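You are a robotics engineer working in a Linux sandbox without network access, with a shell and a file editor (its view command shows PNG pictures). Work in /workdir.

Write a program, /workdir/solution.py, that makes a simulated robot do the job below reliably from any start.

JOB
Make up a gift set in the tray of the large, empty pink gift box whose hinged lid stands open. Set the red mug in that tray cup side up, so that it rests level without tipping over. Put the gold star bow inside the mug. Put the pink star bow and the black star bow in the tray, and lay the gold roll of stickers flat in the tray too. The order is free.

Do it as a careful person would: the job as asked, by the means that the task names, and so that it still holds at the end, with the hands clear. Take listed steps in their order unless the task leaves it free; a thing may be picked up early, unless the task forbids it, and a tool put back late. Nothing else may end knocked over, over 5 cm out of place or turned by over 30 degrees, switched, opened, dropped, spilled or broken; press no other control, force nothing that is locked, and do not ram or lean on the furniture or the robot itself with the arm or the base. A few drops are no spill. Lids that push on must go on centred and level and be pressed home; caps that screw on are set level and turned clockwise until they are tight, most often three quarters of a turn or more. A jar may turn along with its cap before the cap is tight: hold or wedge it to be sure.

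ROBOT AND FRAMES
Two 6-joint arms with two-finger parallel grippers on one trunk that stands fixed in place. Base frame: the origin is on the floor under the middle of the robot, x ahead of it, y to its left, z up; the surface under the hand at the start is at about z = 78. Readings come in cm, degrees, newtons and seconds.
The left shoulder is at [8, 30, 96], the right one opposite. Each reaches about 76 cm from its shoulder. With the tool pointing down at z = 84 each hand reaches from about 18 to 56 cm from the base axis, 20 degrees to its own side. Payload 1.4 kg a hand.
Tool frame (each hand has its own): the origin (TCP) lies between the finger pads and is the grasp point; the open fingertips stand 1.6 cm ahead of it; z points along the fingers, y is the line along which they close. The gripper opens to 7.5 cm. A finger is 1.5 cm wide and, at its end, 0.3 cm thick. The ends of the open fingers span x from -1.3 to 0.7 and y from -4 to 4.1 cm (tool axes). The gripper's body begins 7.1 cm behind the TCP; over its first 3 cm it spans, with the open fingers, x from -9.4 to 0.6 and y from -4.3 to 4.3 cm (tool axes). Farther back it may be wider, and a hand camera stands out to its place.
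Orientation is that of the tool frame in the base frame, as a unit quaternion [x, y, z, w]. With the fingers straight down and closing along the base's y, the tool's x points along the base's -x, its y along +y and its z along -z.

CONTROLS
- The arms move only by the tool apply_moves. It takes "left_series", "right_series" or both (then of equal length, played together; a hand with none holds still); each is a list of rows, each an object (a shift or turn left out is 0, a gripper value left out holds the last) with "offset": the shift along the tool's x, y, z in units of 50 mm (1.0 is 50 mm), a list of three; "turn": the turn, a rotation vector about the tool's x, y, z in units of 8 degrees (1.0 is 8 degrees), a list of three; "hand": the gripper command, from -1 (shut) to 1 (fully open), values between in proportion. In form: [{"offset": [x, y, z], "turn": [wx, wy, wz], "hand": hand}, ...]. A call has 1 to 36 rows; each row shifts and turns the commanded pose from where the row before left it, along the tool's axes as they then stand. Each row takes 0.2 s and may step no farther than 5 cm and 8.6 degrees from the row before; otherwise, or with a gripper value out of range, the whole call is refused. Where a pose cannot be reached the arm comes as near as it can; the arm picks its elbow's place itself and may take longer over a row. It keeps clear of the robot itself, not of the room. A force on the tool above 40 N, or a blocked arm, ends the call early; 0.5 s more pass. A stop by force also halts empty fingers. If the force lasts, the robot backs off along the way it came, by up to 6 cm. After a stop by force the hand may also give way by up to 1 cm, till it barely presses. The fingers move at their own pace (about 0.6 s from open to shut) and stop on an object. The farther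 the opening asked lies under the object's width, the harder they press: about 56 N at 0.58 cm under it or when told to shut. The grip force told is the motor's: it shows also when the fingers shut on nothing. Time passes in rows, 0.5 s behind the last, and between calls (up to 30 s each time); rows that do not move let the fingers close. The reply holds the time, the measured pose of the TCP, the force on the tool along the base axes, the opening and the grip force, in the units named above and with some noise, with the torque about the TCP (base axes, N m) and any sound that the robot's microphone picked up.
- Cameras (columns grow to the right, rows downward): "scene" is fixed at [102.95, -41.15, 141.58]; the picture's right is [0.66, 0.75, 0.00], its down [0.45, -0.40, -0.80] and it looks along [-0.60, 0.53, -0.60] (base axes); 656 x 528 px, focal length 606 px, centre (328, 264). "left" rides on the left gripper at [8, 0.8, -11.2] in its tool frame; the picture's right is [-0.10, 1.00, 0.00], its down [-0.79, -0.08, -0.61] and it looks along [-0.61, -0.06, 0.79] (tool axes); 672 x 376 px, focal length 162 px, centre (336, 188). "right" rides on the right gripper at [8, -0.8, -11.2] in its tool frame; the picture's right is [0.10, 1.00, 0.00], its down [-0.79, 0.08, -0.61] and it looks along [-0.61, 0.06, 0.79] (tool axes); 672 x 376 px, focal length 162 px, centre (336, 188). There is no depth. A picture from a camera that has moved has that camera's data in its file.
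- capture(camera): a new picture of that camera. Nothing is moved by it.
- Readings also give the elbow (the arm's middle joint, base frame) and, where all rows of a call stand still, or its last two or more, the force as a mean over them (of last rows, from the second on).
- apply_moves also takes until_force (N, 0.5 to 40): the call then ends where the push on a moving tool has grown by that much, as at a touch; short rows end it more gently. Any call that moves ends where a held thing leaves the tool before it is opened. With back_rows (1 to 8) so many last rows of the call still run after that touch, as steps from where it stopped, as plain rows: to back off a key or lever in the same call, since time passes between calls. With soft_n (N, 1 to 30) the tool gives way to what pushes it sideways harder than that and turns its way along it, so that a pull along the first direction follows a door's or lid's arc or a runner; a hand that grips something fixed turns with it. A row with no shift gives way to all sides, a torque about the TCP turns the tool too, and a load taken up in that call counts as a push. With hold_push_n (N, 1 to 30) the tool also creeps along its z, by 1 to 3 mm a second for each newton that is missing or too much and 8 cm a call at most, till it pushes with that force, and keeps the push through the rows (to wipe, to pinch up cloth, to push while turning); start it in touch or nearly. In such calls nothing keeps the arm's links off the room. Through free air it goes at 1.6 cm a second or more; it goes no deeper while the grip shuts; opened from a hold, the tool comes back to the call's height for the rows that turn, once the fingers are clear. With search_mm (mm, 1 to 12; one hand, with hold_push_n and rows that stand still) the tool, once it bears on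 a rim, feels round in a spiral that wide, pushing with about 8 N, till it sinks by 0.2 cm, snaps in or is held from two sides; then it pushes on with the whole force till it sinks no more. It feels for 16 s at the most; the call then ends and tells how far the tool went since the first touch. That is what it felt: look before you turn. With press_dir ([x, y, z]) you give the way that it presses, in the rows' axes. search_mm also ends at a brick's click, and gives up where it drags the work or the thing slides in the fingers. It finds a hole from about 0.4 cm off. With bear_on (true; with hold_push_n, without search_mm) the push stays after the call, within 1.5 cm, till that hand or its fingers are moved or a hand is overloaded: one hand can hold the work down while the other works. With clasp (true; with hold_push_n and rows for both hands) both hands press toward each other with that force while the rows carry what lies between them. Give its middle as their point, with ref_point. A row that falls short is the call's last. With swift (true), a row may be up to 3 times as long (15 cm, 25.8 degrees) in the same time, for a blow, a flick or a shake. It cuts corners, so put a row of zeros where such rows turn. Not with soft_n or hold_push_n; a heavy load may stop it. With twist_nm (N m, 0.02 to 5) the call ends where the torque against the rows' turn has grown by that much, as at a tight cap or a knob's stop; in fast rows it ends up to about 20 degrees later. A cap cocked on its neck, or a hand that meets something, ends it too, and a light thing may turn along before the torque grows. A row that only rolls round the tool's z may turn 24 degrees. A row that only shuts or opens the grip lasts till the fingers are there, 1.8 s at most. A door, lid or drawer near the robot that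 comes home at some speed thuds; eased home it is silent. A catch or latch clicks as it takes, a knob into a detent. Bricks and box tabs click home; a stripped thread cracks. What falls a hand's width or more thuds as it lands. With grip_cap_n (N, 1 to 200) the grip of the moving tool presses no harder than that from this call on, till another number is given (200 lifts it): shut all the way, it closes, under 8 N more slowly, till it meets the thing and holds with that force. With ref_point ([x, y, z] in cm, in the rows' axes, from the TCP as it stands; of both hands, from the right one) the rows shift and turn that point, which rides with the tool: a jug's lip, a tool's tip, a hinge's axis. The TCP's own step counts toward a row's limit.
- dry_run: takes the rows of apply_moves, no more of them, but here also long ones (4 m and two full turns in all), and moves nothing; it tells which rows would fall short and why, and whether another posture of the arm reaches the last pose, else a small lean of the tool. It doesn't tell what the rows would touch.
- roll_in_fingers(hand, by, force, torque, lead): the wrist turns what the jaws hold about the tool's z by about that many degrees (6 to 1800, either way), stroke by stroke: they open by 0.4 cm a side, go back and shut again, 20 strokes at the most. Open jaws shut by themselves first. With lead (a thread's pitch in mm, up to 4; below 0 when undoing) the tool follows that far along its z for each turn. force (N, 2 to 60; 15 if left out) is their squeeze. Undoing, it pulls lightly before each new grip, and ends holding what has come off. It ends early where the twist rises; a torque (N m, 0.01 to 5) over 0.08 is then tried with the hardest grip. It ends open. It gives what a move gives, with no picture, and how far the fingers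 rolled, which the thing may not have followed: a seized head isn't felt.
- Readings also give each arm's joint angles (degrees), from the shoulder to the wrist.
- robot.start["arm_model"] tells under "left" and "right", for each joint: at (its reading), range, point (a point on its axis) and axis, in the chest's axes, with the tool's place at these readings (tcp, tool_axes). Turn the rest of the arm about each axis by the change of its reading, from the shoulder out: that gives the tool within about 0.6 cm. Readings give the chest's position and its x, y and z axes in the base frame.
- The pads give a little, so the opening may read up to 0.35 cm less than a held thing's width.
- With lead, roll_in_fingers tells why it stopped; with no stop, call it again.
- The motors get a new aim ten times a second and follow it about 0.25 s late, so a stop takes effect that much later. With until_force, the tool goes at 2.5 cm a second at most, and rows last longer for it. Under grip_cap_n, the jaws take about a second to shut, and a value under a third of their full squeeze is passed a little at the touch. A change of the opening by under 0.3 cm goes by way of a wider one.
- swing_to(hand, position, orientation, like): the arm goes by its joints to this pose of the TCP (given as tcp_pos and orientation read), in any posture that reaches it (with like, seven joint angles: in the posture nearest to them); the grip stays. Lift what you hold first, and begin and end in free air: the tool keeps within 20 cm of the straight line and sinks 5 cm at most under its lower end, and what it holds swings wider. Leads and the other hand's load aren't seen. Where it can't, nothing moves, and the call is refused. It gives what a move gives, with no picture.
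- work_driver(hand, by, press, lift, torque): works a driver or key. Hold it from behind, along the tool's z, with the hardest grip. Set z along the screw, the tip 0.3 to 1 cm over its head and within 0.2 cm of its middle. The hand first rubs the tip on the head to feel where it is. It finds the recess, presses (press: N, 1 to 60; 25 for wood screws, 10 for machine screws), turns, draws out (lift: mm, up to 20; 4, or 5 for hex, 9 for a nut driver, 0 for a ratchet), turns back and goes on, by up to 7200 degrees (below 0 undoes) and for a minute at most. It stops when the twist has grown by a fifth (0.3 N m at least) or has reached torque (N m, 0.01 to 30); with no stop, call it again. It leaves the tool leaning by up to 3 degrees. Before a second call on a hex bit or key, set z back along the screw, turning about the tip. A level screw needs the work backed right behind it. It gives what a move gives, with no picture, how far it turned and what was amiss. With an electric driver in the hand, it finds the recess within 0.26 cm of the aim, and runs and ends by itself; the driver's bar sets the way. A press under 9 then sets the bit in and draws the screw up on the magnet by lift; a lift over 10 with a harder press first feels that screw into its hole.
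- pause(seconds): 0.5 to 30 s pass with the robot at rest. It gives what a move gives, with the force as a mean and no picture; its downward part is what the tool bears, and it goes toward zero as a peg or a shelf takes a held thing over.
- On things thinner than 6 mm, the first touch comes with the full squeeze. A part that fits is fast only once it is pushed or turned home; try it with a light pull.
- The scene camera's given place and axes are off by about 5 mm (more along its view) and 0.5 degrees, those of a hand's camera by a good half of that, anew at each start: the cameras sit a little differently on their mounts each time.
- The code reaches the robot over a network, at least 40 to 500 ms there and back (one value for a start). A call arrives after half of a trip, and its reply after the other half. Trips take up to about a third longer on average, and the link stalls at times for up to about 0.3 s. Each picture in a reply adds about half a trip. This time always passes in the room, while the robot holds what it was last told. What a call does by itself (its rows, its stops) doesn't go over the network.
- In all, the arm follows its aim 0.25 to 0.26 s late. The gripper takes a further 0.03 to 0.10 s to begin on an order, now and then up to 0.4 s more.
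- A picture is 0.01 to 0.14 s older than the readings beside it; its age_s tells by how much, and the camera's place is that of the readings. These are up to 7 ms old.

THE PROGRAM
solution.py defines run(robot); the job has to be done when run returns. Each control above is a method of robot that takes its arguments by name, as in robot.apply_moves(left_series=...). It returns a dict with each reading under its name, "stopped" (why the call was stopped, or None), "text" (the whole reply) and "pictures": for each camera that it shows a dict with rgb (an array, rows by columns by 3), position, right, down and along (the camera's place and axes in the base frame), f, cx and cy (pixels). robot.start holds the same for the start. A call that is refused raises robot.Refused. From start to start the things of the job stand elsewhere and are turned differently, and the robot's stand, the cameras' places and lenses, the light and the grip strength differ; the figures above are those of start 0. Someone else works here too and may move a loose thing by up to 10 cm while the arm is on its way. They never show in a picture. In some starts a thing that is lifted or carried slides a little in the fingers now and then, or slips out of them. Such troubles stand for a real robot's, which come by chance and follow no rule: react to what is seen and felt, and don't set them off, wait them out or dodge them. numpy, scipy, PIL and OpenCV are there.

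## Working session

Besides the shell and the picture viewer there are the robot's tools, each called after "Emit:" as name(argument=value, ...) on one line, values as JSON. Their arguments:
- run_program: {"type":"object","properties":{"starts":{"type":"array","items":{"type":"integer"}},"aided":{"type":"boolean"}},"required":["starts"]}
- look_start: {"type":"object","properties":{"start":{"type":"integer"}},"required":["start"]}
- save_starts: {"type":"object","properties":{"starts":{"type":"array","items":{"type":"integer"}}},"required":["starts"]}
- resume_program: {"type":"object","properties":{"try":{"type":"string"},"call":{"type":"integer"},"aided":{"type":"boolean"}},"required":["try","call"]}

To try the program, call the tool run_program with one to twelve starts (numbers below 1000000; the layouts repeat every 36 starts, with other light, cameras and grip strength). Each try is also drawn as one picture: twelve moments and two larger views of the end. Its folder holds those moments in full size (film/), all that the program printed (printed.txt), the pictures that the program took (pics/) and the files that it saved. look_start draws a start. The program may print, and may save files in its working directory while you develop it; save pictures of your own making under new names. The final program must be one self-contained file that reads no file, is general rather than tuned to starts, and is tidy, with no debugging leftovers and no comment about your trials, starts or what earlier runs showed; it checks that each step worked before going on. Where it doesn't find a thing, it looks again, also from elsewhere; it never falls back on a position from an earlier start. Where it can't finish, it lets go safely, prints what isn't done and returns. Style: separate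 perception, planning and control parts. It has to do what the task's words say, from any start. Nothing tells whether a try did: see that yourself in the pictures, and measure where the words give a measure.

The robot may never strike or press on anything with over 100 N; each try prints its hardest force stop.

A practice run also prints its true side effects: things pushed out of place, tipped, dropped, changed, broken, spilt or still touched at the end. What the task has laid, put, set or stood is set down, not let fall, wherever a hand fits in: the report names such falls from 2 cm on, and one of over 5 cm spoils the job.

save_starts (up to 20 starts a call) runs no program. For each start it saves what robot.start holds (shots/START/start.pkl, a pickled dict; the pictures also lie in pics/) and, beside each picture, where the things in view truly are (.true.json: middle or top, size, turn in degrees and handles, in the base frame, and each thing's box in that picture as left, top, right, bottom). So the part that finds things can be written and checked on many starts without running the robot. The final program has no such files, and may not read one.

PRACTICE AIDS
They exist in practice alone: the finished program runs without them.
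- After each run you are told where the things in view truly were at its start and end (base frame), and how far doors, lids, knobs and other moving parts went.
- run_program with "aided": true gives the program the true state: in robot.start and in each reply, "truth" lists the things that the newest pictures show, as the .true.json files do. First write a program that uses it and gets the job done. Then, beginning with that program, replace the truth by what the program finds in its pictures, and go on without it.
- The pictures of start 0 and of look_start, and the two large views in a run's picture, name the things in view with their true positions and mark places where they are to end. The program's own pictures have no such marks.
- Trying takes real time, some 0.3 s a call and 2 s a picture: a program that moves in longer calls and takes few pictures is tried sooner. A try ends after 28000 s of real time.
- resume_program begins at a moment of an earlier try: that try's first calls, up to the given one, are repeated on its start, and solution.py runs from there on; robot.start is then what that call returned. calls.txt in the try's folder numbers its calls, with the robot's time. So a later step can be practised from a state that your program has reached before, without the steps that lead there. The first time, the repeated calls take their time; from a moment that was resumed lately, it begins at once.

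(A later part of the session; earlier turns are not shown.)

```bash
cd /workdir && cat build.sh && cat src/p0_head.py src/p1_geom.py src/p2a_perception.py
```

```text
#!/bin/bash
# build.sh [final|extra.py]
cd /workdir; cat src/p*.py > solution.py
if [ "$1" != final ]; then cat src/dev.py >> solution.py; [ -n "$1" ] && cat "$1" >> solution.py; fi
python -m pyflakes solution.py 2>/dev/null; python -c "import ast;ast.parse(open('solution.py').read())"; wc -l solution.py
"""Make up a gift set: mug, sticker roll and two bows into the tray, the gold bow into the mug.

Parts: geometry, perception, planning, control, and the job that ties them together.
Lengths are in cm and angles in degrees, in the base frame unless said otherwise.
"""
from copy import copy
from dataclasses import dataclass, field, replace

import cv2
import numpy as np
from scipy.ndimage import gaussian_filter1d
from scipy.spatial import ConvexHull
from scipy.spatial.transform import Rotation

TABLE_Z = 78.0
UP = np.array([0.0, 0.0, 1.0])
SIDES = ("left", "right")

# The gift box, in its own frame: x from the front wall to the hinge, y across, z up from the table.
BOX_HALF = np.array([12.58, 17.27])
BOX_FOOT, BOX_HEIGHT = 0.15, 7.0
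BOX_WALL = 0.27
TRAY_FLOOR, TRAY_LINING = 0.3, 0.5
LID_LEAN, LID_LENGTH, LID_FLAP, LID_OVERHANG = 35.2, 25.4, 3.8, 0.1


@dataclass(frozen=True)
class Kind:
    """A round thing of the job."""
    radius: float
    height: float
    reach: float   # from a shoulder, beyond which no hand could take it off the table


BOX, MUG, ROLL = "pink gift box", "red mug", "gold roll of stickers"
GOLD_BOW, PINK_BOW, BLACK_BOW = "gold star bow", "pink star bow", "black star bow"
BOWS = (GOLD_BOW, PINK_BOW, BLACK_BOW)
KINDS = {
    MUG: Kind(3.9, 9.5, 78.0),
    ROLL: Kind(3.2, 3.0, 72.0),
    GOLD_BOW: Kind(2.55, 1.9, 71.0),
    BLACK_BOW: Kind(2.55, 1.9, 71.0),
    PINK_BOW: Kind(2.55, 1.9, 71.0),
}
MUG_WALL = 0.4
# Middle line of the mug's handle: distance from the mug's axis, height over its foot.
HANDLE = np.array([[4.5, 7.9], [5.6, 7.8], [6.6, 7.1], [7.2, 5.8], [7.0, 4.5], [6.3, 3.4], [5.3, 2.7], [4.4, 2.4]])


# ======================================================================================
# Geometry
# ======================================================================================

def turn(axis, degrees):
    """Rotation matrices about base axis 0, 1 or 2, for any array of angles."""
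    angle = np.radians(np.asarray(degrees, float))
    i, j = (axis + 1) % 3, (axis + 2) % 3
    matrix = np.zeros(angle.shape + (3, 3))
    matrix[..., axis, axis] = 1.0
    matrix[..., i, i] = matrix[..., j, j] = np.cos(angle)
    matrix[..., j, i] = np.sin(angle)
    matrix[..., i, j] = -np.sin(angle)
    return matrix


def from_vector(degrees):
    return Rotation.from_rotvec(degrees, degrees=True).as_matrix()


def to_vector(matrix):
    return Rotation.from_matrix(matrix).as_rotvec(degrees=True)


def wrap(degrees):
    return (np.asarray(degrees) + 180.0) % 360.0 - 180.0


def bearing(vector):
    vector = np.asarray(vector)
    return np.degrees(np.arctan2(vector[..., 1], vector[..., 0]))


def heading(degrees):
    """Level unit vectors."""
    angle = np.radians(np.asarray(degrees, float))
    return np.stack([np.cos(angle), np.sin(angle), np.zeros_like(angle)], -1)


def length(vectors):
    return np.linalg.norm(vectors, axis=-1)


def apart(first, second):
    """Distance as seen from above."""
    return length(first[..., :2] - second[..., :2])


def unit(vectors):
    return vectors / np.maximum(length(vectors), 1e-9)[..., None]


def ramp(values, low, high):
    return np.clip((values - low) / (high - low), 0.0, 1.0)


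def grid(*axes):
    """All combinations of the given values, one to a row."""
    return np.stack([part.ravel() for part in np.meshgrid(*axes, indexing="ij")], -1).astype(float)


def at_height(xy, z):
    xy = np.asarray(xy, float)[..., :2]
    return np.concatenate([xy, np.broadcast_to(np.asarray(z, float)[..., None], xy.shape[:-1] + (1,))], -1)


@dataclass
class Pose:
    """A place and the axes that go with it; both may be arrays of several."""
    p: np.ndarray
    R: np.ndarray

    def __getitem__(self, index):
        return Pose(self.p[index], self.R[index])

    def __matmul__(self, other):
        """A pose given in this frame, in the base frame."""
        return Pose(self.p + (self.R @ other.p[..., None])[..., 0], self.R @ other.R)

    def inverse(self):
        return Pose(-self.p @ self.R, self.R.T)

    def shifted(self, shift):
        p = self.p + shift
        return Pose(p, np.broadcast_to(self.R, p.shape + (3,)))

    def outward(self, points):
        """Points given in this frame, in the base frame."""
        points = np.asarray(points, float)
        if points.ndim == 1:
            return self.p + self.R @ points
        return self.p[..., None, :] + points @ np.swapaxes(self.R, -1, -2)

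    def inward(self, points):
        """Points given in the base frame, in this (single) frame."""
        return (points - self.p) @ self.R


def box_slabs():
    """The box's walls, lid and flap in its own frame, each as (frame, half sizes)."""
    (depth, width), thin = BOX_HALF, BOX_WALL / 2
    middle, high = (BOX_HEIGHT + BOX_FOOT) / 2, (BOX_HEIGHT - BOX_FOOT) / 2
    slabs = []
    for sign in (1, -1):
        slabs.append((Pose(np.array([sign * (depth - thin), 0, middle]), np.eye(3)), (thin, width, high)))
        slabs.append((Pose(np.array([0, sign * (width - thin), middle]), np.eye(3)), (depth, thin, high)))
    hinge, width = Pose(np.array([depth + thin, 0, BOX_HEIGHT]), turn(1, LID_LEAN)), width + LID_OVERHANG
    slabs.append((Pose(hinge.outward([0, 0, LID_LENGTH / 2]), hinge.R), (thin, width, LID_LENGTH / 2)))
    slabs.append((Pose(hinge.outward([-LID_FLAP / 2, 0, LID_LENGTH]), hinge.R), (LID_FLAP / 2, width, thin)))
    return [(frame, np.array(half)) for frame, half in slabs]


BOX_SLABS = box_slabs()

# The arms. Joint vectors are (swing, shoulder, elbow, wrist pitch, wrist lean, roll).
SWING_AXIS = {"left": np.array([6.0, 30.0, 0.0]), "right": np.array([6.0, -30.0, 0.0])}
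SHOULDER_OUT, SHOULDER_Z = 2.0, 96.0
UPPER_ARM, FOREARM, WRIST_LINK = 26.4, 25.21, 7.38
ELBOW_STRAIGHT = 13.77
LEAST_SPARE = 0.45   # of the arm's length: when it is stretched further, friction reads as a great force
WRIST_IN_TOOL = np.array([-4.4, 0.0, -16.65])
JOINT_LOW = np.array([-140.0, -88.0, 0.0, -88.0, -88.0, -118.0])
JOINT_HIGH = np.array([140.0, 118.0, 175.0, 88.0, 88.0, 118.0])
FINGERS_DOWN = np.diag([-1.0, 1.0, -1.0])
FULL_OPENING = 7.5


def from_shoulders(points):
    """Distance from the nearer arm's swing axis."""
    return np.min([apart(points, axis) for axis in SWING_AXIS.values()], 0)


def tool_axes(yaw, tilt, bank=0.0):
    """Fingers down, tipped toward the bearing `yaw` by `tilt`; with no bank they close along a level line."""
    return turn(2, yaw) @ turn(1, -np.asarray(tilt, float)) @ turn(0, bank) @ FINGERS_DOWN


def tool_angles(axes):
    """The yaw, tilt and bank of `tool_axes`."""
    return Rotation.from_matrix(axes @ FINGERS_DOWN).as_euler("ZYX", degrees=True) * [1, -1, 1]


def inverse_kinematics(side, pose):
    """Joint angles for tool poses, and the length of arm to spare (below zero: out of reach)."""
    wrist = pose.outward(WRIST_IN_TOOL) - SWING_AXIS[side]
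    swing = bearing(wrist)
    m = turn(2, -swing) @ pose.R @ FINGERS_DOWN
    pitch = np.pi + np.arctan2(m[..., 0, 2], m[..., 2, 2])
    lean = -np.arcsin(np.clip(m[..., 1, 2], -1, 1))
    roll = np.arctan2(m[..., 1, 0], m[..., 1, 1])
    out = length(wrist[..., :2]) - SHOULDER_OUT - WRIST_LINK * np.sin(pitch)
    up = wrist[..., 2] - SHOULDER_Z - WRIST_LINK * np.cos(pitch)
    span = np.hypot(out, up)
    bend = np.arccos(np.clip((span ** 2 - UPPER_ARM ** 2 - FOREARM ** 2) / (2 * UPPER_ARM * FOREARM), -1, 1))
    shoulder = np.arctan2(out, up) - np.arctan2(FOREARM * np.sin(bend), UPPER_ARM + FOREARM * np.cos(bend))
    elbow = bend + np.radians(ELBOW_STRAIGHT)
    angles = [np.radians(swing), shoulder, elbow, pitch - shoulder - elbow, lean, roll]
    return np.degrees(np.stack(angles, -1)), UPPER_ARM + FOREARM - span


def arm_points(side, joints):
    """Shoulder, elbow, wrist pitch joint and wrist middle."""
    ahead = heading(joints[..., 0])
    points = [SWING_AXIS[side] + SHOULDER_OUT * ahead + SHOULDER_Z * UP]
    slants = np.cumsum(joints[..., 1:4], -1) - [0.0, ELBOW_STRAIGHT, 0.0]
    for k, link in enumerate((UPPER_ARM, FOREARM, WRIST_LINK)):
        slant = np.radians(slants[..., k, None])
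        points.append(points[-1] + link * (np.sin(slant) * ahead + np.cos(slant) * UP))
    return np.stack(points, -2)


def wrist_axes(joints):
    pitch = joints[..., 1:4].sum(-1) - 180.0
    return turn(2, joints[..., 0]) @ turn(1, pitch) @ turn(0, joints[..., 4]) @ turn(2, joints[..., 5]) @ FINGERS_DOWN


# A finger's cross-sections in the tool frame: z, the least and the greatest x, thickness.
FINGER = np.array([[1.6, -0.9, 0.6, 0.3], [-0.5, -3.0, 0.7, 0.7], [-2.3, -4.6, 0.7, 1.3],
                   [-4.1, -6.6, 0.7, 1.95], [-5.3, -10.0, 0.7, 2.3], [-6.8, -10.0, 0.7, 2.3]])
GRIPPER_BODY = np.array([[-10.4, -5.0, -9.0], [0.8, 5.0, -6.2]])
CAMERA_IN_TOOL = np.array([8.6, 0.0, -11.9])
GRIP_POINT = np.array([-0.3, 0.0, 0.6])


def finger_corners(opening, sign):
    """The four corners of each cross-section of one finger, in the tool frame."""
    return np.array([[[x, sign * (opening / 2 + y), z] for x in (low, high) for y in (0, thick)]
                     for z, low, high, thick in FINGER])


def chain(first, last, radius, spacing):
    """Spheres (x, y, z, radius) along a line."""
    count = int(np.ceil(length(np.subtract(last, first)) / spacing)) + 1
    return np.column_stack([np.linspace(first, last, count), np.full(count, radius)])


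def gripper_spheres(opening):
    """Spheres that stand for the fingers, the gripper's body, the wrist and the hand camera."""
    spheres = []
    for z in (1.3, 0.4, -0.6, -1.8, -3.2, -4.7, -6.2):
        low, high, thick = (np.interp(-z, -FINGER[:, 0], FINGER[:, k]) for k in (1, 2, 3))
        radius = max(0.3, thick / 2)
        for sign in (1, -1):
            y = sign * (opening / 2 + thick - radius)
            spheres.append(chain((high - radius, y, z), (low + radius, y, z), radius, 4.5))
    spheres += [chain((x, -3.0, -8.0), (x, 3.0, -8.0), 1.6, 3.0) for x in (-0.8, -8.8)]
    spheres.append([[-4.4, 0, -12, 3.6], [-4.4, 0, -17, 3.6], [-10, 0, -17.5, 5.0]])
    spheres.append(chain((0, 0, -11.8), CAMERA_IN_TOOL - (2, 0, 0), 0.9, 1.7))
    spheres += [[[*(CAMERA_IN_TOOL + (0, y, 0)), 1.6]] for y in (-0.8, 0.8)]
    return np.vstack(spheres)


# The robot's own beam, and its shoulders and mast as posts (place, radius, top).
BEAM = (Pose(np.array([5.6, 0.0, 83.0]), np.eye(3)), np.array([10.8, 43.0, 3.3]))
POSTS = [(SWING_AXIS["left"], 5.5, 104.0), (SWING_AXIS["right"], 5.5, 104.0), (np.zeros(3), 5.0, 170.0)]


def slab_distance(points, frame, half):
    return length(np.maximum(np.abs(frame.inward(points)) - half, 0.0))


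def post_distance(points, foot, radius, top):
    beside = np.maximum(apart(points, foot) - radius, 0.0)
    return np.hypot(beside, np.maximum(points[..., 2] - top, 0.0))


def slab_depth(origin, rays, frame, half):
    """How many ray lengths away each ray meets a slab (infinite if it does not)."""
    start, way = frame.inward(origin), rays @ frame.R
    way = np.where(np.abs(way) < 1e-9, 1e-9, way)
    low, high = (-half - start) / way, (half - start) / way
    enter, leave = np.minimum(low, high).max(-1), np.maximum(low, high).min(-1)
    return np.where((enter < leave) & (enter > 0), enter, np.inf)


# ======================================================================================
# Perception
# ======================================================================================

WORK_AREA = (np.arange(10.0, 95.0), np.arange(-80.0, 75.0))
FAR = 500.0
CUBE = grid((-1, 1), (-1, 1), (-1, 1))
BALL = np.vstack([CUBE / np.sqrt(3), np.eye(3), -np.eye(3)]) * 1.1


def blur(image, sigma):
    return cv2.GaussianBlur(image, (0, 0), sigma)


def corner_strength(image):
    """The slope in the direction where there is least of it: high in crumpled ribbon, low along edges."""
    across, down = cv2.Sobel(image, -1, 1, 0) / 8, cv2.Sobel(image, -1, 0, 1) / 8
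    a, b, c = (blur(product, 2.0) for product in (across * across, across * down, down * down))
    return np.sqrt(np.maximum((a + c) / 2 - np.hypot((a - c) / 2, b), 0.0))


def camera_pose(picture):
    axes = np.column_stack([picture["right"], picture["down"], picture["along"]])
    return Pose(np.array(picture["position"], float), Rotation.from_matrix(axes).as_matrix())


class View:
    """A picture, balanced on the table's colour, and the camera that took it."""

    def __init__(self, picture):
        self.eye = camera_pose(picture)
        self.focal = float(picture["f"])
        self.middle = np.array([picture["cx"], picture["cy"]], float) - 0.5
        rgb = blur(np.asarray(picture["rgb"], np.float32), 0.6) + 4.0
        self.size = np.array(rgb.shape[1::-1])
        self.blocked = np.zeros(rgb.shape[:2], np.float32)     # by the robot's hands and arms
        self.screen = np.full(rgb.shape[:2], FAR, np.float32)  # level distance to the first known body
        self.height_doubt = 0.8                                # how far off the camera's height may be
        self.reach = 48.0                                      # within which a hand's camera places things well

        red, green, blue = np.moveaxis(np.float32(rgb / self._table_colour(rgb)), -1, 0)
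        self.light = green
        self.redness, self.yellowness = np.log(red / green), np.log(green / blue)
        self.ruffled = ramp(corner_strength(np.log(green)), 0.02, 0.05)
        lit = ramp(red, 0.12, 0.2)
        scarlet = ramp(self.redness - 0.5 * np.abs(self.yellowness), 0.22, 0.4) * lit
        golden = ramp(self.yellowness, 0.12, 0.28) * ramp(self.redness - self.yellowness, 0.1, -0.03) * lit
        rose = ramp(self.redness, 0.04, 0.11) * ramp(self.redness - self.yellowness, 0.0, 0.04) * (1 - scarlet) * lit
        dim = ramp(blur(red, 2.0), 0.45, 0.3)
        self.ground = ramp(red, 0.3, 0.42) * ramp(self.yellowness, 0.4, 0.25)
        # How much each pixel looks like a part of each thing.
        self.member = {
            MUG: scarlet * ramp(self.yellowness, -0.02, 0.05),
            ROLL: golden,
            GOLD_BOW: blur(golden, 0.8) * self.ruffled,
            PINK_BOW: blur(rose, 0.8) * (1 - dim) * self.ruffled,
            BLACK_BOW: ramp(np.maximum(red, green), 0.6, 0.4) * ramp(blur(red, 2.5), 0.6, 0.45)
            * (1 - blur(np.maximum(golden, scarlet), 1.5)) * self.ruffled,
        }
        vivid = cv2.dilate(np.maximum(ramp(self.redness, 0.4, 0.6), ramp(self.yellowness, 0.25, 0.5)), np.ones((3, 3)))
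        self.rosy = np.clip(self.redness, -0.05, 0.3) * ramp(red, 0.3, 0.45) * (1 - vivid)
        # Maps that are linear in the colour, so that a step in them lies on the true edge.
        shade = blur(red, 3.0) + 0.1
        burnt = ramp(rgb[..., 0], 244.0, 256.0)   # in a bright picture the box loses its colour
        pink = np.clip(red - green - 0.5 * np.maximum(green - blue - 0.15, 0), -0.05, 0.35)
        self.tone = {
            MUG: (red - 1.4 * green) / shade,
            ROLL: (green - 1.3 * blue) / shade,
            BOX: (np.maximum(pink, 0.22 * burnt - 0.05)
                  * (1 - cv2.dilate(ramp(self.redness, 0.45, 0.65) * lit, np.ones((5, 5))))),
        }

    def _table_colour(self, rgb):
        pixels, seen = self.project(at_height(grid(*WORK_AREA), TABLE_Z))
        colours = rgb[tuple(np.rint(pixels[seen]).astype(int).T[::-1])] if seen.sum() > 50 else rgb.reshape(-1, 3)
        cast = np.log(colours[:, 0] / colours[:, 1])
        plain = colours.max(1) < 1.3 * colours.min(1)
        plain &= colours[:, 1] > 0.55 * np.percentile(colours[:, 1], 90)
        if plain.sum() < 20:
            return np.median(colours, 0)
        return np.median(colours[plain & (cast <= np.percentile(cast[plain], 50))], 0)

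    def project(self, points):
        """Pixels of points, and whether they lie in the picture."""
        local = self.eye.inward(points)
        pixels = self.middle + self.focal * local[..., :2] / np.maximum(local[..., 2:], 0.5)
        return pixels, (local[..., 2] > 1.0) & self.holds(pixels)

    def holds(self, pixels):
        return ((pixels >= 1) & (pixels <= self.size - 2)).all(-1)

    def rays(self, pixels):
        return at_height((pixels - self.middle) / self.focal, 1.0) @ self.eye.R.T

    @staticmethod
    def sample(image, pixels):
        flat = np.asarray(pixels, np.float32).reshape(-1, 2)
        padded = np.resize(flat, (len(flat) // 1024 + 1, 1024, 2))
        values = cv2.remap(image, padded, None, cv2.INTER_LINEAR, borderMode=cv2.BORDER_REPLICATE)
        return values.ravel()[:len(flat)].reshape(np.shape(pixels)[:-1])

    def clear(self, pixels):
        return self.holds(pixels) & (self.sample(self.blocked, pixels) < 0.2)

    def paint(self, mask, corners, grow=0):
        """Marks the picture of a convex body in a mask."""
        if self.eye.inward(corners)[:, 2].min() > 0.7:
            hull = cv2.convexHull(np.rint(self.project(corners)[0]).astype(np.int32))
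            cv2.fillConvexPoly(mask, hull, 1.0)
            if grow:
                cv2.polylines(mask, [hull], True, 1.0, 2 * grow)

    def block_gripper(self, tool, opening, grow):
        for sign in (1, -1):
            corners = finger_corners(opening, sign)
            for k in range(len(corners) - 1):
                self.paint(self.blocked, tool.outward(corners[k:k + 2].reshape(-1, 3)), grow)
        self.paint(self.blocked, tool.outward(grid(*GRIPPER_BODY.T)), grow)
        self.paint(self.blocked, tool.outward(grid((-7.3, -1.5), (-2.9, 2.9), (-15, -9))), grow)

    def screen_slabs(self, slabs):
        rays = self.rays(grid(*(np.arange(0.5, size, 2) for size in self.size[::-1]))[:, ::-1])
        depth = np.minimum(np.min([slab_depth(self.eye.p, rays, frame, half) for frame, half in slabs], 0), FAR)
        distance = np.where(self.eye.p[2] + depth * rays[:, 2] > TABLE_Z, depth * length(rays[:, :2]), FAR)
        distance = cv2.resize(np.float32(distance).reshape(self.size[::-1] // 2), tuple(self.size),
                              interpolation=cv2.INTER_NEAREST)
        self.screen = np.minimum(self.screen, cv2.erode(distance, np.ones((5, 5))))

    def screen_body(self, corners):
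        mask = np.zeros_like(self.screen)
        self.paint(mask, corners, 2)
        self.screen = np.minimum(self.screen, np.where(mask > 0, np.float32(apart(corners, self.eye.p).min()), FAR))

    def toward(self, point):
        """This view, with all that stands in front of the point blocked."""
        view = copy(self)
        view.blocked = np.maximum(self.blocked, self.screen < apart(point, self.eye.p))
        return view

    def block_arm(self, side, tool, opening):
        self.block_gripper(tool, opening, 6)
        shoulder, elbow, pitch, wrist = arm_points(side, inverse_kinematics(side, tool)[0])
        hand = gripper_spheres(opening)
        spheres = np.vstack([chain(shoulder, elbow, 5.0, 3), chain(elbow, pitch, 5.0, 3), chain(pitch, wrist, 7.0, 3),
                             np.column_stack([tool.outward(hand[:, :3]), hand[:, 3] + 0.1 * length(hand[:, :3])])])
        for sphere in spheres:
            self.paint(self.blocked, sphere[:3] + sphere[3] * BALL)


# ---- Fitting outlines ----------------------------------------------------------------

@dataclass
class Fit:
    """A rigid motion that lays a model on its picture."""
    pivot: np.ndarray
    motion: np.ndarray          # rotation vector about the pivot, then shift
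    share: float = 0.0          # of the outline that met an edge
    count: int = 0
    spread: np.ndarray = None   # standard deviation of each part of the motion

    def transform(self):
        rotation = from_vector(self.motion[:3])
        return Pose(self.pivot + self.motion[3:] - rotation @ self.pivot, rotation)

    def apply(self, points):
        return moved(points, self.pivot, self.motion)

    def place(self, pose):
        return self.transform() @ pose


def moved(points, pivot, motion):
    return Pose(pivot + motion[..., 3:], from_vector(motion[..., :3])).outward(points - pivot)


def search_outline(view, tone, points, normals, pivot, sigma, step):
    """The motion, of about the size `sigma`, that puts the outline on steps in `tone`."""
    random = np.random.default_rng(0)
    kept = np.zeros((1, 6))
    keep = np.unique(np.linspace(0, len(points) - 1, 120).astype(int))
    points, normals = points[keep], normals[keep]
    for scatter, reach in ((1.0, 7.0), (0.4, 5.0), (0.2, 3.0), (0.08, 2.0)):
        soft = blur(tone, reach / 3)
        motions = kept[random.integers(len(kept), size=1200)] + scatter * sigma * random.normal(size=(1200, 6))
        motions = np.vstack([kept, motions])
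        pixels, seen = view.project(moved(points, pivot, motions))
        rise = view.sample(soft, pixels - reach * normals) - view.sample(soft, pixels + reach * normals)
        score = (np.clip(rise / step, -0.5, 1.0) * (seen & view.clear(pixels))).mean(1)
        score -= 0.004 * ((motions / sigma) ** 2).sum(1)
        kept = motions[np.argsort(-score)[:12]]
    return kept[0]


def find_edges(view, tone, pixels, normals, reach, step):
    """For each outline pixel, how far along its normal the tone falls, and whether it does."""
    offsets = np.arange(-reach - 2, reach + 2.1, 0.5)
    line = pixels[:, None] + offsets[:, None] * normals[:, None]
    profile = view.sample(tone, line)
    fall = -gaussian_filter1d(profile, 1.6, axis=1, order=1, mode="nearest")
    best = 4 + np.argmax((fall * (1 - 0.4 * (offsets / reach) ** 2))[:, 4:-4], 1)
    rows = np.arange(len(pixels))
    before, peak, after = (fall[rows, best + k] for k in (-1, 0, 1))
    shift = np.clip(0.5 * (before - after) / np.minimum(before - 2 * peak + after, -1e-9), -1, 1)
    height = profile[rows, best - 4] - profile[rows, best + 4]
    free = view.clear(line[rows, best - 3]) & view.clear(line[rows, best + 3])
    return offsets[best] + 0.5 * shift, free & (height > 0.4 * step)


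def fit_outline(view, tone, outline, pivot, sigma, step, search=True):
    """Lays a model's outline on the edges in `tone`, which is higher inside by about `step`.

    `outline(motion)` gives points of the unmoved model that bound the moved model's picture,
    and the outward normals there in the picture. `sigma` tells how large the motion may be.
    """
    sigma = np.asarray(sigma, float)
    fit = Fit(np.asarray(pivot, float), np.zeros(6), spread=sigma)
    for reach in ((0, 5, 3, 2.5) if search else (5, 3, 2.5)):
        points, normals = outline(fit.motion)
        pixels, seen = view.project(fit.apply(points))
        seen &= view.clear(pixels)
        if seen.sum() < 10:
            return Fit(fit.pivot, np.zeros(6), spread=sigma)
        points, normals, pixels = points[seen], normals[seen], pixels[seen]
        if reach == 0:
            fit.motion = search_outline(view, tone, points, normals, fit.pivot, sigma, step)
            continue
        offsets, found = find_edges(view, tone, pixels, normals, reach, step)
        goal = (pixels * normals).sum(1) + offsets
        noise = max(1.0, np.sqrt(found.sum() / 40))
        for tolerance in (reach, reach / 2, 1.0, 0.8):
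            probes = fit.motion + np.vstack([np.zeros(6), 0.01 * np.eye(6)])
            across = (view.project(moved(points, fit.pivot, probes))[0] * normals).sum(-1)
            slope, miss = (across[1:] - across[0]).T / 0.01, goal - across[0]
            weight = found / (1 + (miss / tolerance) ** 2) ** 2 / (0.5 * noise) ** 2
            normal = slope.T @ (weight[:, None] * slope) + np.diag(sigma ** -2.0)
            fit.motion = fit.motion + np.linalg.solve(normal, slope.T @ (weight * miss) - fit.motion / sigma ** 2)
        met = found & (np.abs(miss) < 1.3)
        fit.share, fit.count = met.mean(), int(met.sum())
        fit.spread = np.sqrt(np.diag(np.linalg.inv(normal)))
    return fit


def edge_normals(view, points, tangents):
    """Pixels of points on edges, and unit normals to those edges in the picture."""
    pixels = view.project(points)[0]
    along = view.project(points + 0.05 * tangents)[0] - pixels
    return pixels, along[:, ::-1] * [1, -1] / np.maximum(length(along), 1e-9)[:, None]


# ---- The box -------------------------------------------------------------------------

def slab_edges():
    points, tangents = [], []
    for frame, half in BOX_SLABS:
        for axis in range(3):
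            if half[axis] > 1:
                ticks = [(-h, h) for h in half]
                ticks[axis] = np.arange(-half[axis] + 0.5, half[axis], 0.8)
                edge = frame.outward(grid(*ticks))
                points.append(edge)
                tangents.append(np.broadcast_to(frame.R[:, axis], edge.shape))
    return np.vstack(points), np.vstack(tangents)


BOX_EDGES, BOX_TANGENTS = slab_edges()


def box_depth(box, origin, rays):
    """How many ray lengths away each ray meets the box's walls or lid (infinite if it does not)."""
    return np.min([slab_depth(origin, rays, box @ frame, half) for frame, half in BOX_SLABS], 0)


def fit_box(view, box, pivot, sigma):
    """Lays the pink walls and lid on the picture."""
    edges = BOX_EDGES.copy()
    within = (np.abs(edges[:, :2]) < BOX_HALF - BOX_WALL / 2).all(1)
    edges[within, 2] = np.maximum(edges[within, 2], TRAY_LINING)
    edges = box.outward(edges)

    def outline(motion):
        there = Pose(moved(box.p, pivot, motion), from_vector(motion[:3]) @ box.R)
        pixels, normals = edge_normals(view, there.outward(BOX_EDGES), BOX_TANGENTS @ there.R.T)
        probes = pixels + np.array([-2.5, -0.05, 0.05, 2.5])[:, None, None] * normals
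        covered = np.isfinite(box_depth(there, view.eye.p, view.rays(probes))).T
        forward, backward = (covered == [1, 1, 0, 0]).all(1), (covered == [0, 0, 1, 1]).all(1)
        keep = forward | backward
        return edges[keep], np.where(forward[:, None], normals, -normals)[keep]

    return fit_outline(view, view.tone[BOX], outline, pivot, sigma, 0.08)


def settle_box(view, box):
    """The box's pose after fitting it on the table, and the fit."""
    fit = fit_box(view, box, box.p, (0.4, 0.4, 2.0, 1.5, 1.5, 0.5))
    middle = fit.apply(box.p)
    middle = view.eye.p + (middle - view.eye.p) * (view.eye.p[2] - TABLE_Z) / (view.eye.p[2] - middle[2])
    return Pose(middle, turn(2, bearing(box.R[:, 0]) + fit.motion[2])), fit


def find_box(view):
    """Looks all over the table for the open tray's four walls."""
    xs, ys = (np.arange(axis[0], axis[-1] + 20, 0.5) for axis in WORK_AREA)
    spots = grid(xs, ys).reshape(len(xs), len(ys), 2)
    evidence = np.zeros(spots.shape[:2], np.float32)
    for wall_z, beyond_z in ((BOX_HEIGHT - 1.5, BOX_HEIGHT + 1.5), (1.5, -1.5)):
        wall, seen = view.project(at_height(spots, TABLE_Z + wall_z))
        beyond = view.project(at_height(spots, TABLE_Z + beyond_z))[0]
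        rise = view.sample(view.rosy, wall) - view.sample(view.rosy, beyond)
        evidence += np.clip(rise / 0.08, -1, 1) * (seen & view.clear(wall) & view.clear(beyond))
    peaks = []
    for yaw in np.arange(0.0, 180.0, 3.0):
        stencil = np.zeros((95, 95), np.float32)
        corners = at_height(BOX_HALF * np.array([[1, 1], [1, -1], [-1, -1], [-1, 1]]), 0) @ turn(2, yaw).T
        cv2.polylines(stencil, [np.rint(47 + 2 * corners[:, 1::-1]).astype(np.int32)], True, 1.0)
        score = cv2.filter2D(evidence, -1, stencil / stencil.sum(), borderType=cv2.BORDER_CONSTANT)
        peaks.append((score.max(), yaw, spots.reshape(-1, 2)[score.argmax()]))
    best, best_merit = None, 0.0
    for _, yaw, spot in sorted(peaks, key=lambda peak: -peak[0])[:2]:
        for flip in (0.0, 180.0):
            box, fit = settle_box(view, Pose(at_height(spot, TABLE_Z), turn(2, yaw + flip)))
            merit = fit.share + 0.1 * box.R[:, 0] @ heading(bearing(box.p))   # the lid is likelier on the far side
            if fit.share > 0.45 and fit.count > 60 and merit > best_merit:
                best, best_merit = box, merit
    return best
```

```bash
cd /workdir && cat src/p2b_things.py src/p2c_world.py
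```

```text
# ---- The robot's hands ---------------------------------------------------------------

# The edges that bound a finger as its camera sees it (y from the pad): ends, points to use, way outward.
FINGER_OUTLINE = [((0.7, 0.22, 1.2), (0.7, 0.67, -1.1), 7, (0, 1, 0)),
                  ((0.7, 0.78, -1.6), (0.7, 2.15, -4.8), 9, (0, 1, 0)),
                  ((-1.5, 0.17, 1.0), (-4.5, 0.36, -2.2), 10, (0, -1, 0)),
                  ((0.52, 0.12, 1.54), (0.52, 0.18, 1.54), 2, (1, 0, 1))]


@dataclass
class Calibration:
    """How one hand and its camera truly lie, compared with what the motors read."""
    side: str
    mount: Pose = None                                              # the camera in the tool frame
    twist: np.ndarray = field(default_factory=lambda: np.zeros(3))  # of the wrist's pitch, lean and roll
    shift: np.ndarray = field(default_factory=lambda: np.zeros(3))
    known: bool = False

    def _error(self, pose):
        joints = inverse_kinematics(self.side, pose)[0]
        return wrist_axes(joints + np.r_[0, 0, 0, self.twist]) @ np.swapaxes(wrist_axes(joints), -1, -2)

    def true(self, read):
        return Pose(read.p + self.shift, self._error(read) @ read.R)

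    def read(self, true):
        return Pose(true.p - self.shift, np.swapaxes(self._error(true), -1, -2) @ true.R)

    def learn(self, read, true):
        joints = inverse_kinematics(self.side, read)[0]
        wrist = Rotation.from_matrix(turn(2, -joints[0]) @ true.R @ FINGERS_DOWN).as_euler("YXZ", degrees=True)
        self.twist = wrap(wrist - [joints[1:4].sum() - 180.0, joints[4], joints[5]])
        self.shift = true.p - read.p
        self.known = True


def fit_mount(view, tool, opening):
    """The hand camera's pose in the tool frame, from where it sees the fingers (None if it cannot tell)."""
    points, tangents, outward = [], [], []
    for first, last, count, way in FINGER_OUTLINE:
        for mirror in (np.array([1, 1, 1]), np.array([1, -1, 1])):
            points.append((np.linspace(first, last, count) + (0, opening / 2, 0)) * mirror)
            tangents += [unit(np.subtract(last, first)) * mirror] * count
            outward += [way * mirror] * count
    points = tool.outward(np.vstack(points))
    pixels, normals = edge_normals(view, points, np.array(tangents) @ tool.R.T)
    beyond = view.project(points + 0.1 * np.array(outward) @ tool.R.T)[0] - pixels
    normals *= np.sign((normals * beyond).sum(1))[:, None]
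    darkness = np.clip(-np.log(view.light), 0.0, 1.3)
    fit = fit_outline(view, darkness, lambda motion: (points, normals), view.eye.p, np.full(6, 0.3), 0.6)
    return fit.place(tool).inverse() @ view.eye if fit.share > 0.72 else None


def calibrate(view, box, calibration, read):
    """Corrects the hand's pose by where its camera sees the box; tells whether that could be done."""
    tool = calibration.true(read)
    sigma = (1.0, 1.0, 1.0, 0.5, 0.5, 0.4) if calibration.known else (3.0, 3.0, 3.0, 1.0, 1.0, 0.6)
    fit = fit_box(view, box, tool.p, sigma)
    if fit.share < 0.65 or fit.count < 70:
        return False
    calibration.learn(read, fit.transform().inverse() @ tool)
    view.eye, view.height_doubt = calibration.true(read) @ calibration.mount, 0.25
    return True


# ---- Round things --------------------------------------------------------------------

RIM = heading(np.arange(0.0, 360.0, 5.0))
SIGHT_ANGLES = np.radians(np.arange(0.0, 360.0, 20.0))
RIBBON_SIZE = {GOLD_BOW: 0.955, PINK_BOW: 0.975, BLACK_BOW: 1.0}   # of a bow's patch of colour against its outline


def body_points(name):
    """Points on a thing's surface, in its own frame (from the middle of its foot), ring by ring."""
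    kind = KINDS[name]
    heights = np.linspace(0.4, kind.height, 19) if name == MUG else np.linspace(0.0, kind.height, 7)
    return np.vstack([at_height(kind.radius * RIM, z) for z in heights])


def handle_points(bearings):
    """Points along the mug's handle, for handles that point to these bearings."""
    return heading(bearings)[..., None, :] * HANDLE[:, :1] + HANDLE[:, 1:] * UP


def silhouettes(view, name, feet):
    """Pixels of the middles of things that stand on `feet`, and the ways from there to their outlines."""
    kind = KINDS[name]
    middles = feet + UP * kind.height / 2
    sight = unit(middles - view.eye.p)
    across = unit(np.cross(sight, UP))
    normals = (np.cos(SIGHT_ANGLES)[:, None] * np.cross(across, sight)[:, None]
               + np.sin(SIGHT_ANGLES)[:, None] * across[:, None])
    half = np.array([kind.radius, kind.radius, kind.height / 2])
    if name in BOWS:
        outline = half * unit(normals * half)
    else:
        outline = half * at_height(unit(normals[..., :2]), 2 * ramp(normals[..., 2], -0.2, 0.2) - 1)
    pixels = view.project(middles)[0][:, None]
    return pixels, view.project(middles[:, None] + outline)[0] - pixels


def likeness(view, name, feet):
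    """How much the picture looks like the thing standing on each of `feet`, and how much of it would show."""
    kind = KINDS[name]

    def mean_over(image, pixels):
        seen = view.clear(pixels) & (view.sample(view.screen, pixels) > apart(feet, view.eye.p)[:, None])
        return (view.sample(image, pixels) * seen).sum(1) / np.maximum(seen.sum(1), 1), seen.mean(1)

    def top(radius):
        return view.project(feet[:, None] + at_height(radius * RIM[::6], kind.height))[0]

    middles, ways = silhouettes(view, name, feet)
    inside = middles + np.hstack([0.4 * ways[:, ::2], 0.75 * ways])
    if name == MUG:
        wall = grid(np.arange(-60, 61, 20), (1.5, 3.0, 4.5, 6.0))
        facing = heading(bearing(view.eye.p - feet)[:, None] + wall[:, 0])
        inside = view.project(feet[:, None] + at_height(kind.radius * facing, wall[:, 1]))[0]
    outside = middles + np.hstack([1.35 * ways, 1.7 * ways])
    within, shown = mean_over(view.member[name], inside)
    around = np.sort(view.sample(view.member[name], outside), 1)
    score = within - 2.0 * around[:, :-6 if name == MUG else -3].mean(1)
    if name == MUG:
        steepness = (view.eye.p[2] - feet[:, 2] - kind.height) / apart(feet, view.eye.p)
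        score -= mean_over(view.member[MUG], top(2.6))[0] * ramp(steepness, 0.1, 0.3)
    elif name == ROLL:
        hole = mean_over(view.light, top(0.5))[0] / np.maximum(mean_over(view.light, top(2.3))[0], 0.01)
        score *= 0.5 + 0.5 * ramp(hole, 0.85, 0.65)
    ground, framed = mean_over(view.ground, outside)
    if name in BOWS:
        score *= ramp(ground, 0.35, 0.6)
    shown = np.minimum(shown, 1.5 * framed) * (length(ways).min(1) > 2.5)
    return score * ramp(shown, 0.25, 0.6), shown


def fit_bow(view, name, foot, height_doubt):
    """The place near `foot` where a bow's outline best parts its colour from the ground, and how well it does.

    Where the camera's height is in doubt, the bow's size in the picture has a say in how far away it is.
    """
    member, half = view.member[name] - 0.5, UP * KINDS[name].height / 2
    if name == BLACK_BOW and height_doubt:   # its shadow is dark too, but less so against the ground round it
        middles, ways = silhouettes(view, name, foot[None])
        around = np.percentile(view.sample(view.light, middles + np.hstack([1.4 * ways, 1.7 * ways])), 65)
        member = np.minimum(member, ramp(view.light / around, 0.6, 0.35) - 0.5)
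    rings = RIBBON_SIZE[name] * np.linspace(0.7, 1.3, 6)
    sight = foot + half - view.eye.p
    drop = sight[2]
    for reach, stretch in ((1.3, 0.2), (0.5, 0.1)):
        across = unit(np.cross(sight, UP))
        steps = np.linspace(-reach, reach, 9)
        trials = grid(steps, steps, np.linspace(-stretch, stretch, 7) if height_doubt else [0.0])
        sights = (sight + trials[:, :2] @ [across, unit(np.cross(across, sight))]) * np.exp(trials[:, 2:])
        middles, ways = silhouettes(view, name, view.eye.p + sights - half)
        pixels = middles + np.hstack([ring * ways for ring in rings])
        signs = np.repeat([1, 1, 1, -1, -1, -1], ways.shape[1])
        score = (view.sample(member, pixels) * view.clear(pixels) * signs).mean(1)
        weight = np.exp((score - score.max()) / 0.012)
        sight = weight @ sights / weight.sum()
    trust = height_doubt ** 2 / (height_doubt ** 2 + (0.035 * drop) ** 2)
    return view.eye.p + sight * (trust + (1 - trust) * drop / sight[2]) - half, score.max()


def hull_outline(view, points, keep):
    """Those of a convex body's points that bound its picture, and the outward normals there."""
    pixels = view.project(points)[0]
    corners = pixels[cv2.convexHull(pixels.astype(np.float32), returnPoints=False)[:, 0]]
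    normals = unit(np.roll(corners, -1, 0) - corners)[:, ::-1] * [1, -1]
    inside = (corners * normals).sum(1) - pixels @ normals.T
    bounding = (inside.min(1) < 0.15) & keep
    return bounding, normals[inside.argmin(1)][bounding]


def fit_cylinder(view, name, pose, sigma, least_share=0.55):
    """The place of the mug's or the roll's foot at which its outline lies on the picture; or None.

    Where the colour runs on beyond the outline, as into the mug's handle, that part counts as hidden.
    Unless most of the outline shows, it must be met from two opposite sides.
    """
    own = body_points(name)
    points = pose.outward(own)
    coloured = own[:, 2] < KINDS[name].height - (1.4 if name == MUG else -1.0)

    def outline(motion):
        bounding, normals = hull_outline(view, moved(points, pose.p, motion), coloured)
        return points[bounding], normals

    fit = fit_outline(view, view.tone[name], outline, pose.p, sigma, 0.5)
    if fit.count < 10:
        return None
    bounding, normals = outline(fit.motion)
    pixels = view.project(fit.apply(bounding))[0]
    offsets, found = find_edges(view, view.tone[name], pixels, normals, 2.5, 0.5)
    met = found & (np.abs(offsets) < 1.3)
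    shown = met | (view.clear(pixels) & (view.sample(view.member[name], pixels + 1.5 * normals) < 0.5))
    opposed = ((normals[met] @ normals[met].T < -0.7).sum(1) >= 3).sum() >= 6
    if met.sum() > (least_share if opposed else 0.85) * shown.sum() and (opposed or shown.mean() > 0.6):
        return fit.apply(pose.p)
    return None


def held_pose(view, name, tool, held, handle_bearings):
    """Where a held thing now sits in the tool frame; it is masked in the view afterwards.

    The mug can slide and swing between the pads, which shows best at its foot.
    """
    foot = None
    if name == MUG:
        for handle in handle_points(handle_bearings)[:, :, None] + grid(*[(-0.6, 0.6)] * 3):
            view.paint(view.blocked, (tool @ held).outward(handle.reshape(-1, 3)), 2)
        foot = fit_cylinder(view, name, tool @ held, (5.0, 5.0, 0.01, 0.8, 0.8, 0.6))
    if foot is not None:
        foot = np.where([True, False, True], tool.inward(foot), held.p)
        if length(foot - held.p) > 0.7:
            swing = bearing((foot - GRIP_POINT)[::-2]) - bearing((held.p - GRIP_POINT)[::-2])
            held = Pose(foot, turn(1, swing) @ held.R)
    view.paint(view.blocked, (tool @ held).outward(body_points(name)), 6)
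    return held


def handle_evidence(view, mug):
    """For each direction of RIM in the mug's own frame, how much the picture speaks for a handle there."""
    body = np.zeros_like(view.blocked)
    view.paint(body, mug.outward(body_points(MUG)), 2)
    pixels = view.project(mug.outward(handle_points(bearing(RIM)).reshape(-1, 3)))[0].reshape(len(RIM), -1, 2)
    red = view.sample(cv2.dilate(view.member[MUG], np.ones((2, 2))), pixels)
    return ((2 * red - 1) * view.clear(pixels) * (view.sample(body, pixels) < 0.1)).sum(1)


def gold_in_mug(view, mug):
    """Whether gold ribbon lies on the mug's dark floor (None if the picture cannot tell)."""
    points = mug.outward(np.vstack([at_height(radius * RIM[::3], 2.2) for radius in (0.8, 1.5, 2.2)]))
    sight = view.eye.p - points
    mouth = points + sight * (KINDS[MUG].height - 2.2) / np.maximum(sight[:, 2:], 0.1)
    pixels = view.project(points)[0]
    shown = (apart(mouth, mug.p) < KINDS[MUG].radius - 1.0) & view.clear(pixels)
    if shown.mean() < 0.25:
        return None
    gold = view.sample(ramp(view.yellowness, 0.25, 0.45) * view.ruffled, pixels[shown]).mean()
    if gold < 0.05 and np.median(view.sample(view.light, pixels[shown])) < 0.35:
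        return False
    return True if gold > 0.3 else None


# ---- What is known of the table ------------------------------------------------------

TRAY, TABLE = "tray", "table"
CELL = 0.5
CELLS = at_height(grid(*(np.arange(axis[0], axis[-1], CELL) for axis in WORK_AREA)), TABLE_Z).reshape(
    len(np.arange(WORK_AREA[0][0], WORK_AREA[0][-1], CELL)), -1, 3)
CLOSE_RANGE = 30.0   # of a hand's camera, within which it is trusted over the scene camera
SLACK = 4.5          # by which two cameras may differ about one place


def hand_range(view):
    """How far off a hand's camera sees the table steeply enough."""
    return min(2.2 * (view.eye.p[2] - TABLE_Z), view.reach)


class World:
    """The box, the things and the free table, as last seen."""

    def __init__(self):
        self.box = None
        self.things = {}                   # name: pose of the middle of its foot
        self.handle = np.zeros(len(RIM))   # evidence for the handle's direction in the mug's own frame
        self.held = None
        self.unseen = set()                # things that have been put down and not been seen since
        self.faint = set()                 # bows that have only been made out dimly, from afar
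        self.bow_let_go = None             # where the gold bow may have left the mug unnoticed
        self.bow_seen_in_mug = False
        self.decoys = {name: [] for name in KINDS}
        self.misses = []                   # grasps that failed: name, place, tool axes
        self.taken_from = []               # places on the table where things have been picked up
        self.stops_made = dict.fromkeys(KINDS, 0)
        self.clutter = np.full(CELLS.shape[:2], 0.5, np.float32)

    def slabs(self):
        return [BEAM] + [(self.box @ frame, half) for frame, half in BOX_SLABS if self.box is not None]

    def in_tray(self, points, margin=0.0):
        return (np.abs(self.box.inward(points)[..., :2]) < BOX_HALF - BOX_WALL - margin).all(-1)

    def on_ground(self, points):
        return at_height(points, TABLE_Z + TRAY_FLOOR * self.in_tray(at_height(points, TABLE_Z)))

    def surely_table(self, points):
        """Whether points lie between the box and places where things stand or stood."""
        corners = self.box.outward(at_height(grid((-1, 1), (-1, 1)) * (BOX_HALF - 4.0), 0.0))
        places = np.vstack([corners, *self.taken_from, *(pose.p for pose in self.things.values())])
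        edges = ConvexHull(places[:, :2]).equations
        return (points[:, :2] @ edges[:, :2].T + edges[:, 2] < 0.5).all(1)

    def is_done(self, name):
        if name == GOLD_BOW:
            return self.bow_let_go is not None and name not in self.things
        return name in self.things and bool(self.in_tray(self.things[name].p, KINDS[name].radius - 1.0))

    def undone(self):
        return [name for name in (GOLD_BOW, ROLL, PINK_BOW, BLACK_BOW, MUG) if not self.is_done(name)]

    def missing(self):
        return [name for name in self.undone() if name not in self.things]

    def take(self, name):
        self.held = name
        self.misses.pop()
        self.faint.discard(name)
        self.taken_from.append(self.things[name].p)
        if name == GOLD_BOW:
            self.bow_let_go = None
        if name == MUG:
            self.bow_seen_in_mug = False
        return self.things.pop(name)

    def put(self, name, pose, goal):
        self.held = None
        if goal == MUG:
            self.bow_let_go = pose.p
            return
        self.things[name] = Pose(self.on_ground(pose.p), turn(2, bearing(pose.R[:, 0])))
        self.unseen.add(name)
        self.stops_made[name] += goal == TABLE

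    def lose(self, name, place):
        self.held = None
        self.decoys[name].clear()
        if name == MUG and self.bow_let_go is not None:
            self.bow_let_go = place

    def expect_miss(self, name, axes):
        """Counts a grasp as missed until the thing is taken."""
        self.misses.append((name, self.things[name].p, axes))

    def missed_axes(self, name):
        return [axes for other, place, axes in self.misses if other == name and apart(place, self.things[name].p) < 2.0]

    def drop_phantoms(self, most_misses):
        """Stops believing in things that the fingers keep missing."""
        for name in list(self.things):
            if len(self.missed_axes(name)) >= most_misses:
                self.decoys[name].append(self.things.pop(name).p)
                self.misses = [miss for miss in self.misses if miss[0] != name]

    def drop_look_alikes(self):
        """Stops believing in the bows that are left over when no hand can get at them."""
        for name in self.undone():
            if name in BOWS and name in self.things and MUG in self.things:
                self.decoys[name].append(self.things.pop(name).p)

    def handle_bearings(self):
        """The directions, in the mug's own frame, that its handle may have."""
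        best = self.handle.max()
        return bearing(RIM[self.handle >= best - 1.5 - 0.3 * max(best, 0.0)])

    def clutter_at(self, points, clutter=None):
        cells = (points[..., :2] - CELLS[0, 0, :2]) / CELL
        return View.sample(self.clutter if clutter is None else clutter, cells[..., ::-1])

    def locate_box(self, view):
        """Finds the box in the scene camera's picture, or follows it if it has been moved."""
        box = None
        if self.box is not None:
            box, fit = settle_box(view, self.box)
            if fit.share < 0.6:
                box = None
        box = box or find_box(view)
        if self.box is None:
            self.box = box
        elif box is not None and length(box.outward(BOX_EDGES) - self.box.outward(BOX_EDGES)).max() > 1.2:
            for name, pose in self.things.items():
                if self.in_tray(pose.p):
                    self.things[name] = box @ self.box.inverse() @ pose
                    self.unseen.add(name)
            self.box = box

    def observe(self, view, from_hand):
        """Takes in what a picture shows; its camera must be placed in the same frame as the box."""
        view.screen_slabs(self.slabs())
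        for foot, radius, top in POSTS:
            view.screen_body(np.vstack([at_height(foot + radius * RIM[::9], z) for z in (BEAM[0].p[2], top)]))
        for name in KINDS:
            if name == self.held or (name == GOLD_BOW and self.bow_seen_in_mug):
                continue
            foot = self._track(view, name, from_hand)
            if name not in self.things:
                continue
            pose = self.things[name] if foot is None else Pose(foot, self.things[name].R)
            if name == MUG and foot is not None:
                self.handle = 0.8 * self.handle + handle_evidence(view.toward(foot), pose)
            if name == MUG and from_hand and self.held != GOLD_BOW:
                self._check_mug(view, pose)
            self._cover(view, name, pose)
        self._map_clutter(view, from_hand)

    def _check_mug(self, view, pose):
        gold = gold_in_mug(view, pose)
        if gold:
            self.bow_let_go, self.bow_seen_in_mug = pose.p, True
            self.things.pop(GOLD_BOW, None)
        elif gold is not None and not self.bow_seen_in_mug:
            self.bow_let_go = None

    def _candidates(self, view, name, from_hand):
        """Places where the picture may show the thing, and how much it looks so."""
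        feet = self.on_ground(CELLS[::2, ::2].reshape(-1, 3))
        pixels, seen = view.project(feet + UP * min(KINDS[name].height / 2, 3.0))
        seen &= view.sample(cv2.dilate(view.member[name], np.ones((7, 7))), pixels) > 0.4
        seen &= self.in_tray(feet) | (from_shoulders(feet) < KINDS[name].reach)
        if from_hand:
            seen &= apart(feet, view.eye.p) < hand_range(view)
        if name == GOLD_BOW and self.bow_let_go is not None:
            seen &= apart(feet, self.bow_let_go) < 20.0
        feet = feet[seen]
        return feet, likeness(view, name, feet)[0] if len(feet) else np.zeros(0)

    def _track(self, view, name, from_hand):
        """Finds, follows or loses one thing; tells where the picture shows its foot, if it does."""
        if name in self.things and from_hand and apart(self.things[name].p, view.eye.p) < CLOSE_RANGE:
            foot = self._refine(view, name, self.things[name].p, True)
            if foot is not None:
                self._note(name, foot, True, SLACK)
                return foot
        feet, score = self._candidates(view, name, from_hand)
        close = from_hand & (apart(feet, view.eye.p) < CLOSE_RANGE)
        for decoy in self.decoys[name]:
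            score -= 0.5 * (apart(feet, decoy) < SLACK) * ~close
        if name in self.faint and (name not in self.things or (score > 0.75).any()):
            self.faint.remove(name)
            self.things.pop(name, None)
        if name in self.things:
            shift = apart(feet, self.things[name].p)
            if not (score[shift < SLACK] > 0.3).any():
                self._doubt(view, name, from_hand)
            if name in self.things:
                score += np.select([shift < SLACK, close & (shift < 12.0)], [0.3, -0.2], -np.inf)
        for _ in range(3):
            if not len(feet) or score.max() < 0.6:
                break
            best = score.argmax()
            foot = self._refine(view, name, feet[best], close[best])
            if foot is not None:
                if name in BOWS and name not in self.things and score[best] < 0.7:
                    self.faint.add(name)
                self._note(name, foot, close[best], SLACK + 1.0 if from_hand else 2.5)
                return foot
            score[apart(feet, feet[best]) < 3.0] = 0.0
        return None

    def _doubt(self, view, name, from_hand):
        """Forgets a thing that is not seen although its place is in plain sight.

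        For a thing in the tray that takes a second look, close and well placed.
        """
        foot = self.things[name].p
        away = apart(foot, view.eye.p)
        if from_hand and not (9.0 * (name == MUG) < away < min(CLOSE_RANGE, hand_range(view))):
            return
        if likeness(view, name, foot[None])[1][0] < 0.8 or view.project(foot + SLACK * RIM)[1].mean() < 0.8:
            return
        if not self.is_done(name):
            del self.things[name]
            self.decoys[name] += [foot] * from_hand
        elif name in self.unseen and from_hand and view.height_doubt < 0.5:
            del self.things[name]
        else:
            self.unseen.add(name)

    def _refine(self, view, name, foot, close):
        """The place near `foot` at which the thing's outline fits the picture; or None."""
        view, doubt = view.toward(foot), view.height_doubt * close
        ground = self.on_ground(foot)[2]
        foot = at_height(foot, np.clip(foot[2], ground - 2.5 * doubt, ground + 2.5 * doubt))
        if name in BOWS:
            foot, score = fit_bow(view, name, foot, doubt)
            return foot if score > 0.25 or not close else None
        sigma = (0.01, 0.01, 0.01, 0.8, 0.8, 0.01 + 0.7 * doubt)
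        return fit_cylinder(view, name, Pose(foot, np.eye(3)), sigma, 0.66 if name == MUG and close else 0.55)

    def _note(self, name, foot, close, slack):
        """Takes a sighting. One from afar only counts if the thing is new or has moved by more than `slack`."""
        known = self.things.get(name)
        self.unseen.discard(name)
        if close:
            self.faint.discard(name)
        if known is None or apart(foot, known.p) > slack:
            self.things[name] = Pose(foot, np.eye(3))
            if name == MUG:
                self.handle[:] = 0.0
        elif close:
            self.things[name] = Pose(foot, known.R)
        for other in BOWS if close else ():
            if other != name and other in self.things and apart(self.things[other].p, foot) < KINDS[name].radius + 0.3:
                del self.things[other]

    @staticmethod
    def _cover(view, name, pose):
        """Hides a known thing from the search for the others."""
        mask = np.zeros_like(view.screen)
        view.paint(mask, pose.outward(body_points(name)), 2)
        if name == MUG:
            handle = np.zeros_like(mask)
            view.paint(handle, pose.outward(handle_points(bearing(RIM[::6])).reshape(-1, 3)), 4)
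            handle *= (1 - mask) * cv2.dilate(np.float32(view.member[MUG] > 0.5), np.ones((5, 5)))
            mask, view.blocked = mask + handle, np.maximum(view.blocked, handle)
        for other in BOWS:
            view.member[other] = view.member[other] * (1 - mask)
        view.screen_body(pose.outward(body_points(name)))

    def _map_clutter(self, view, from_hand):
        bare = (view.light > 0.5) & (np.abs(view.redness) < 0.12) & (np.abs(view.yellowness) < 0.25)
        pixels, seen = view.project(CELLS)
        away = apart(CELLS, view.eye.p)
        seen &= view.clear(pixels) & (view.sample(view.screen, pixels) > away)
        if from_hand:
            seen &= away < hand_range(view)
        self.clutter[seen] = view.sample(cv2.dilate(np.float32(~bare), np.ones((2, 2))), pixels)[seen]
```

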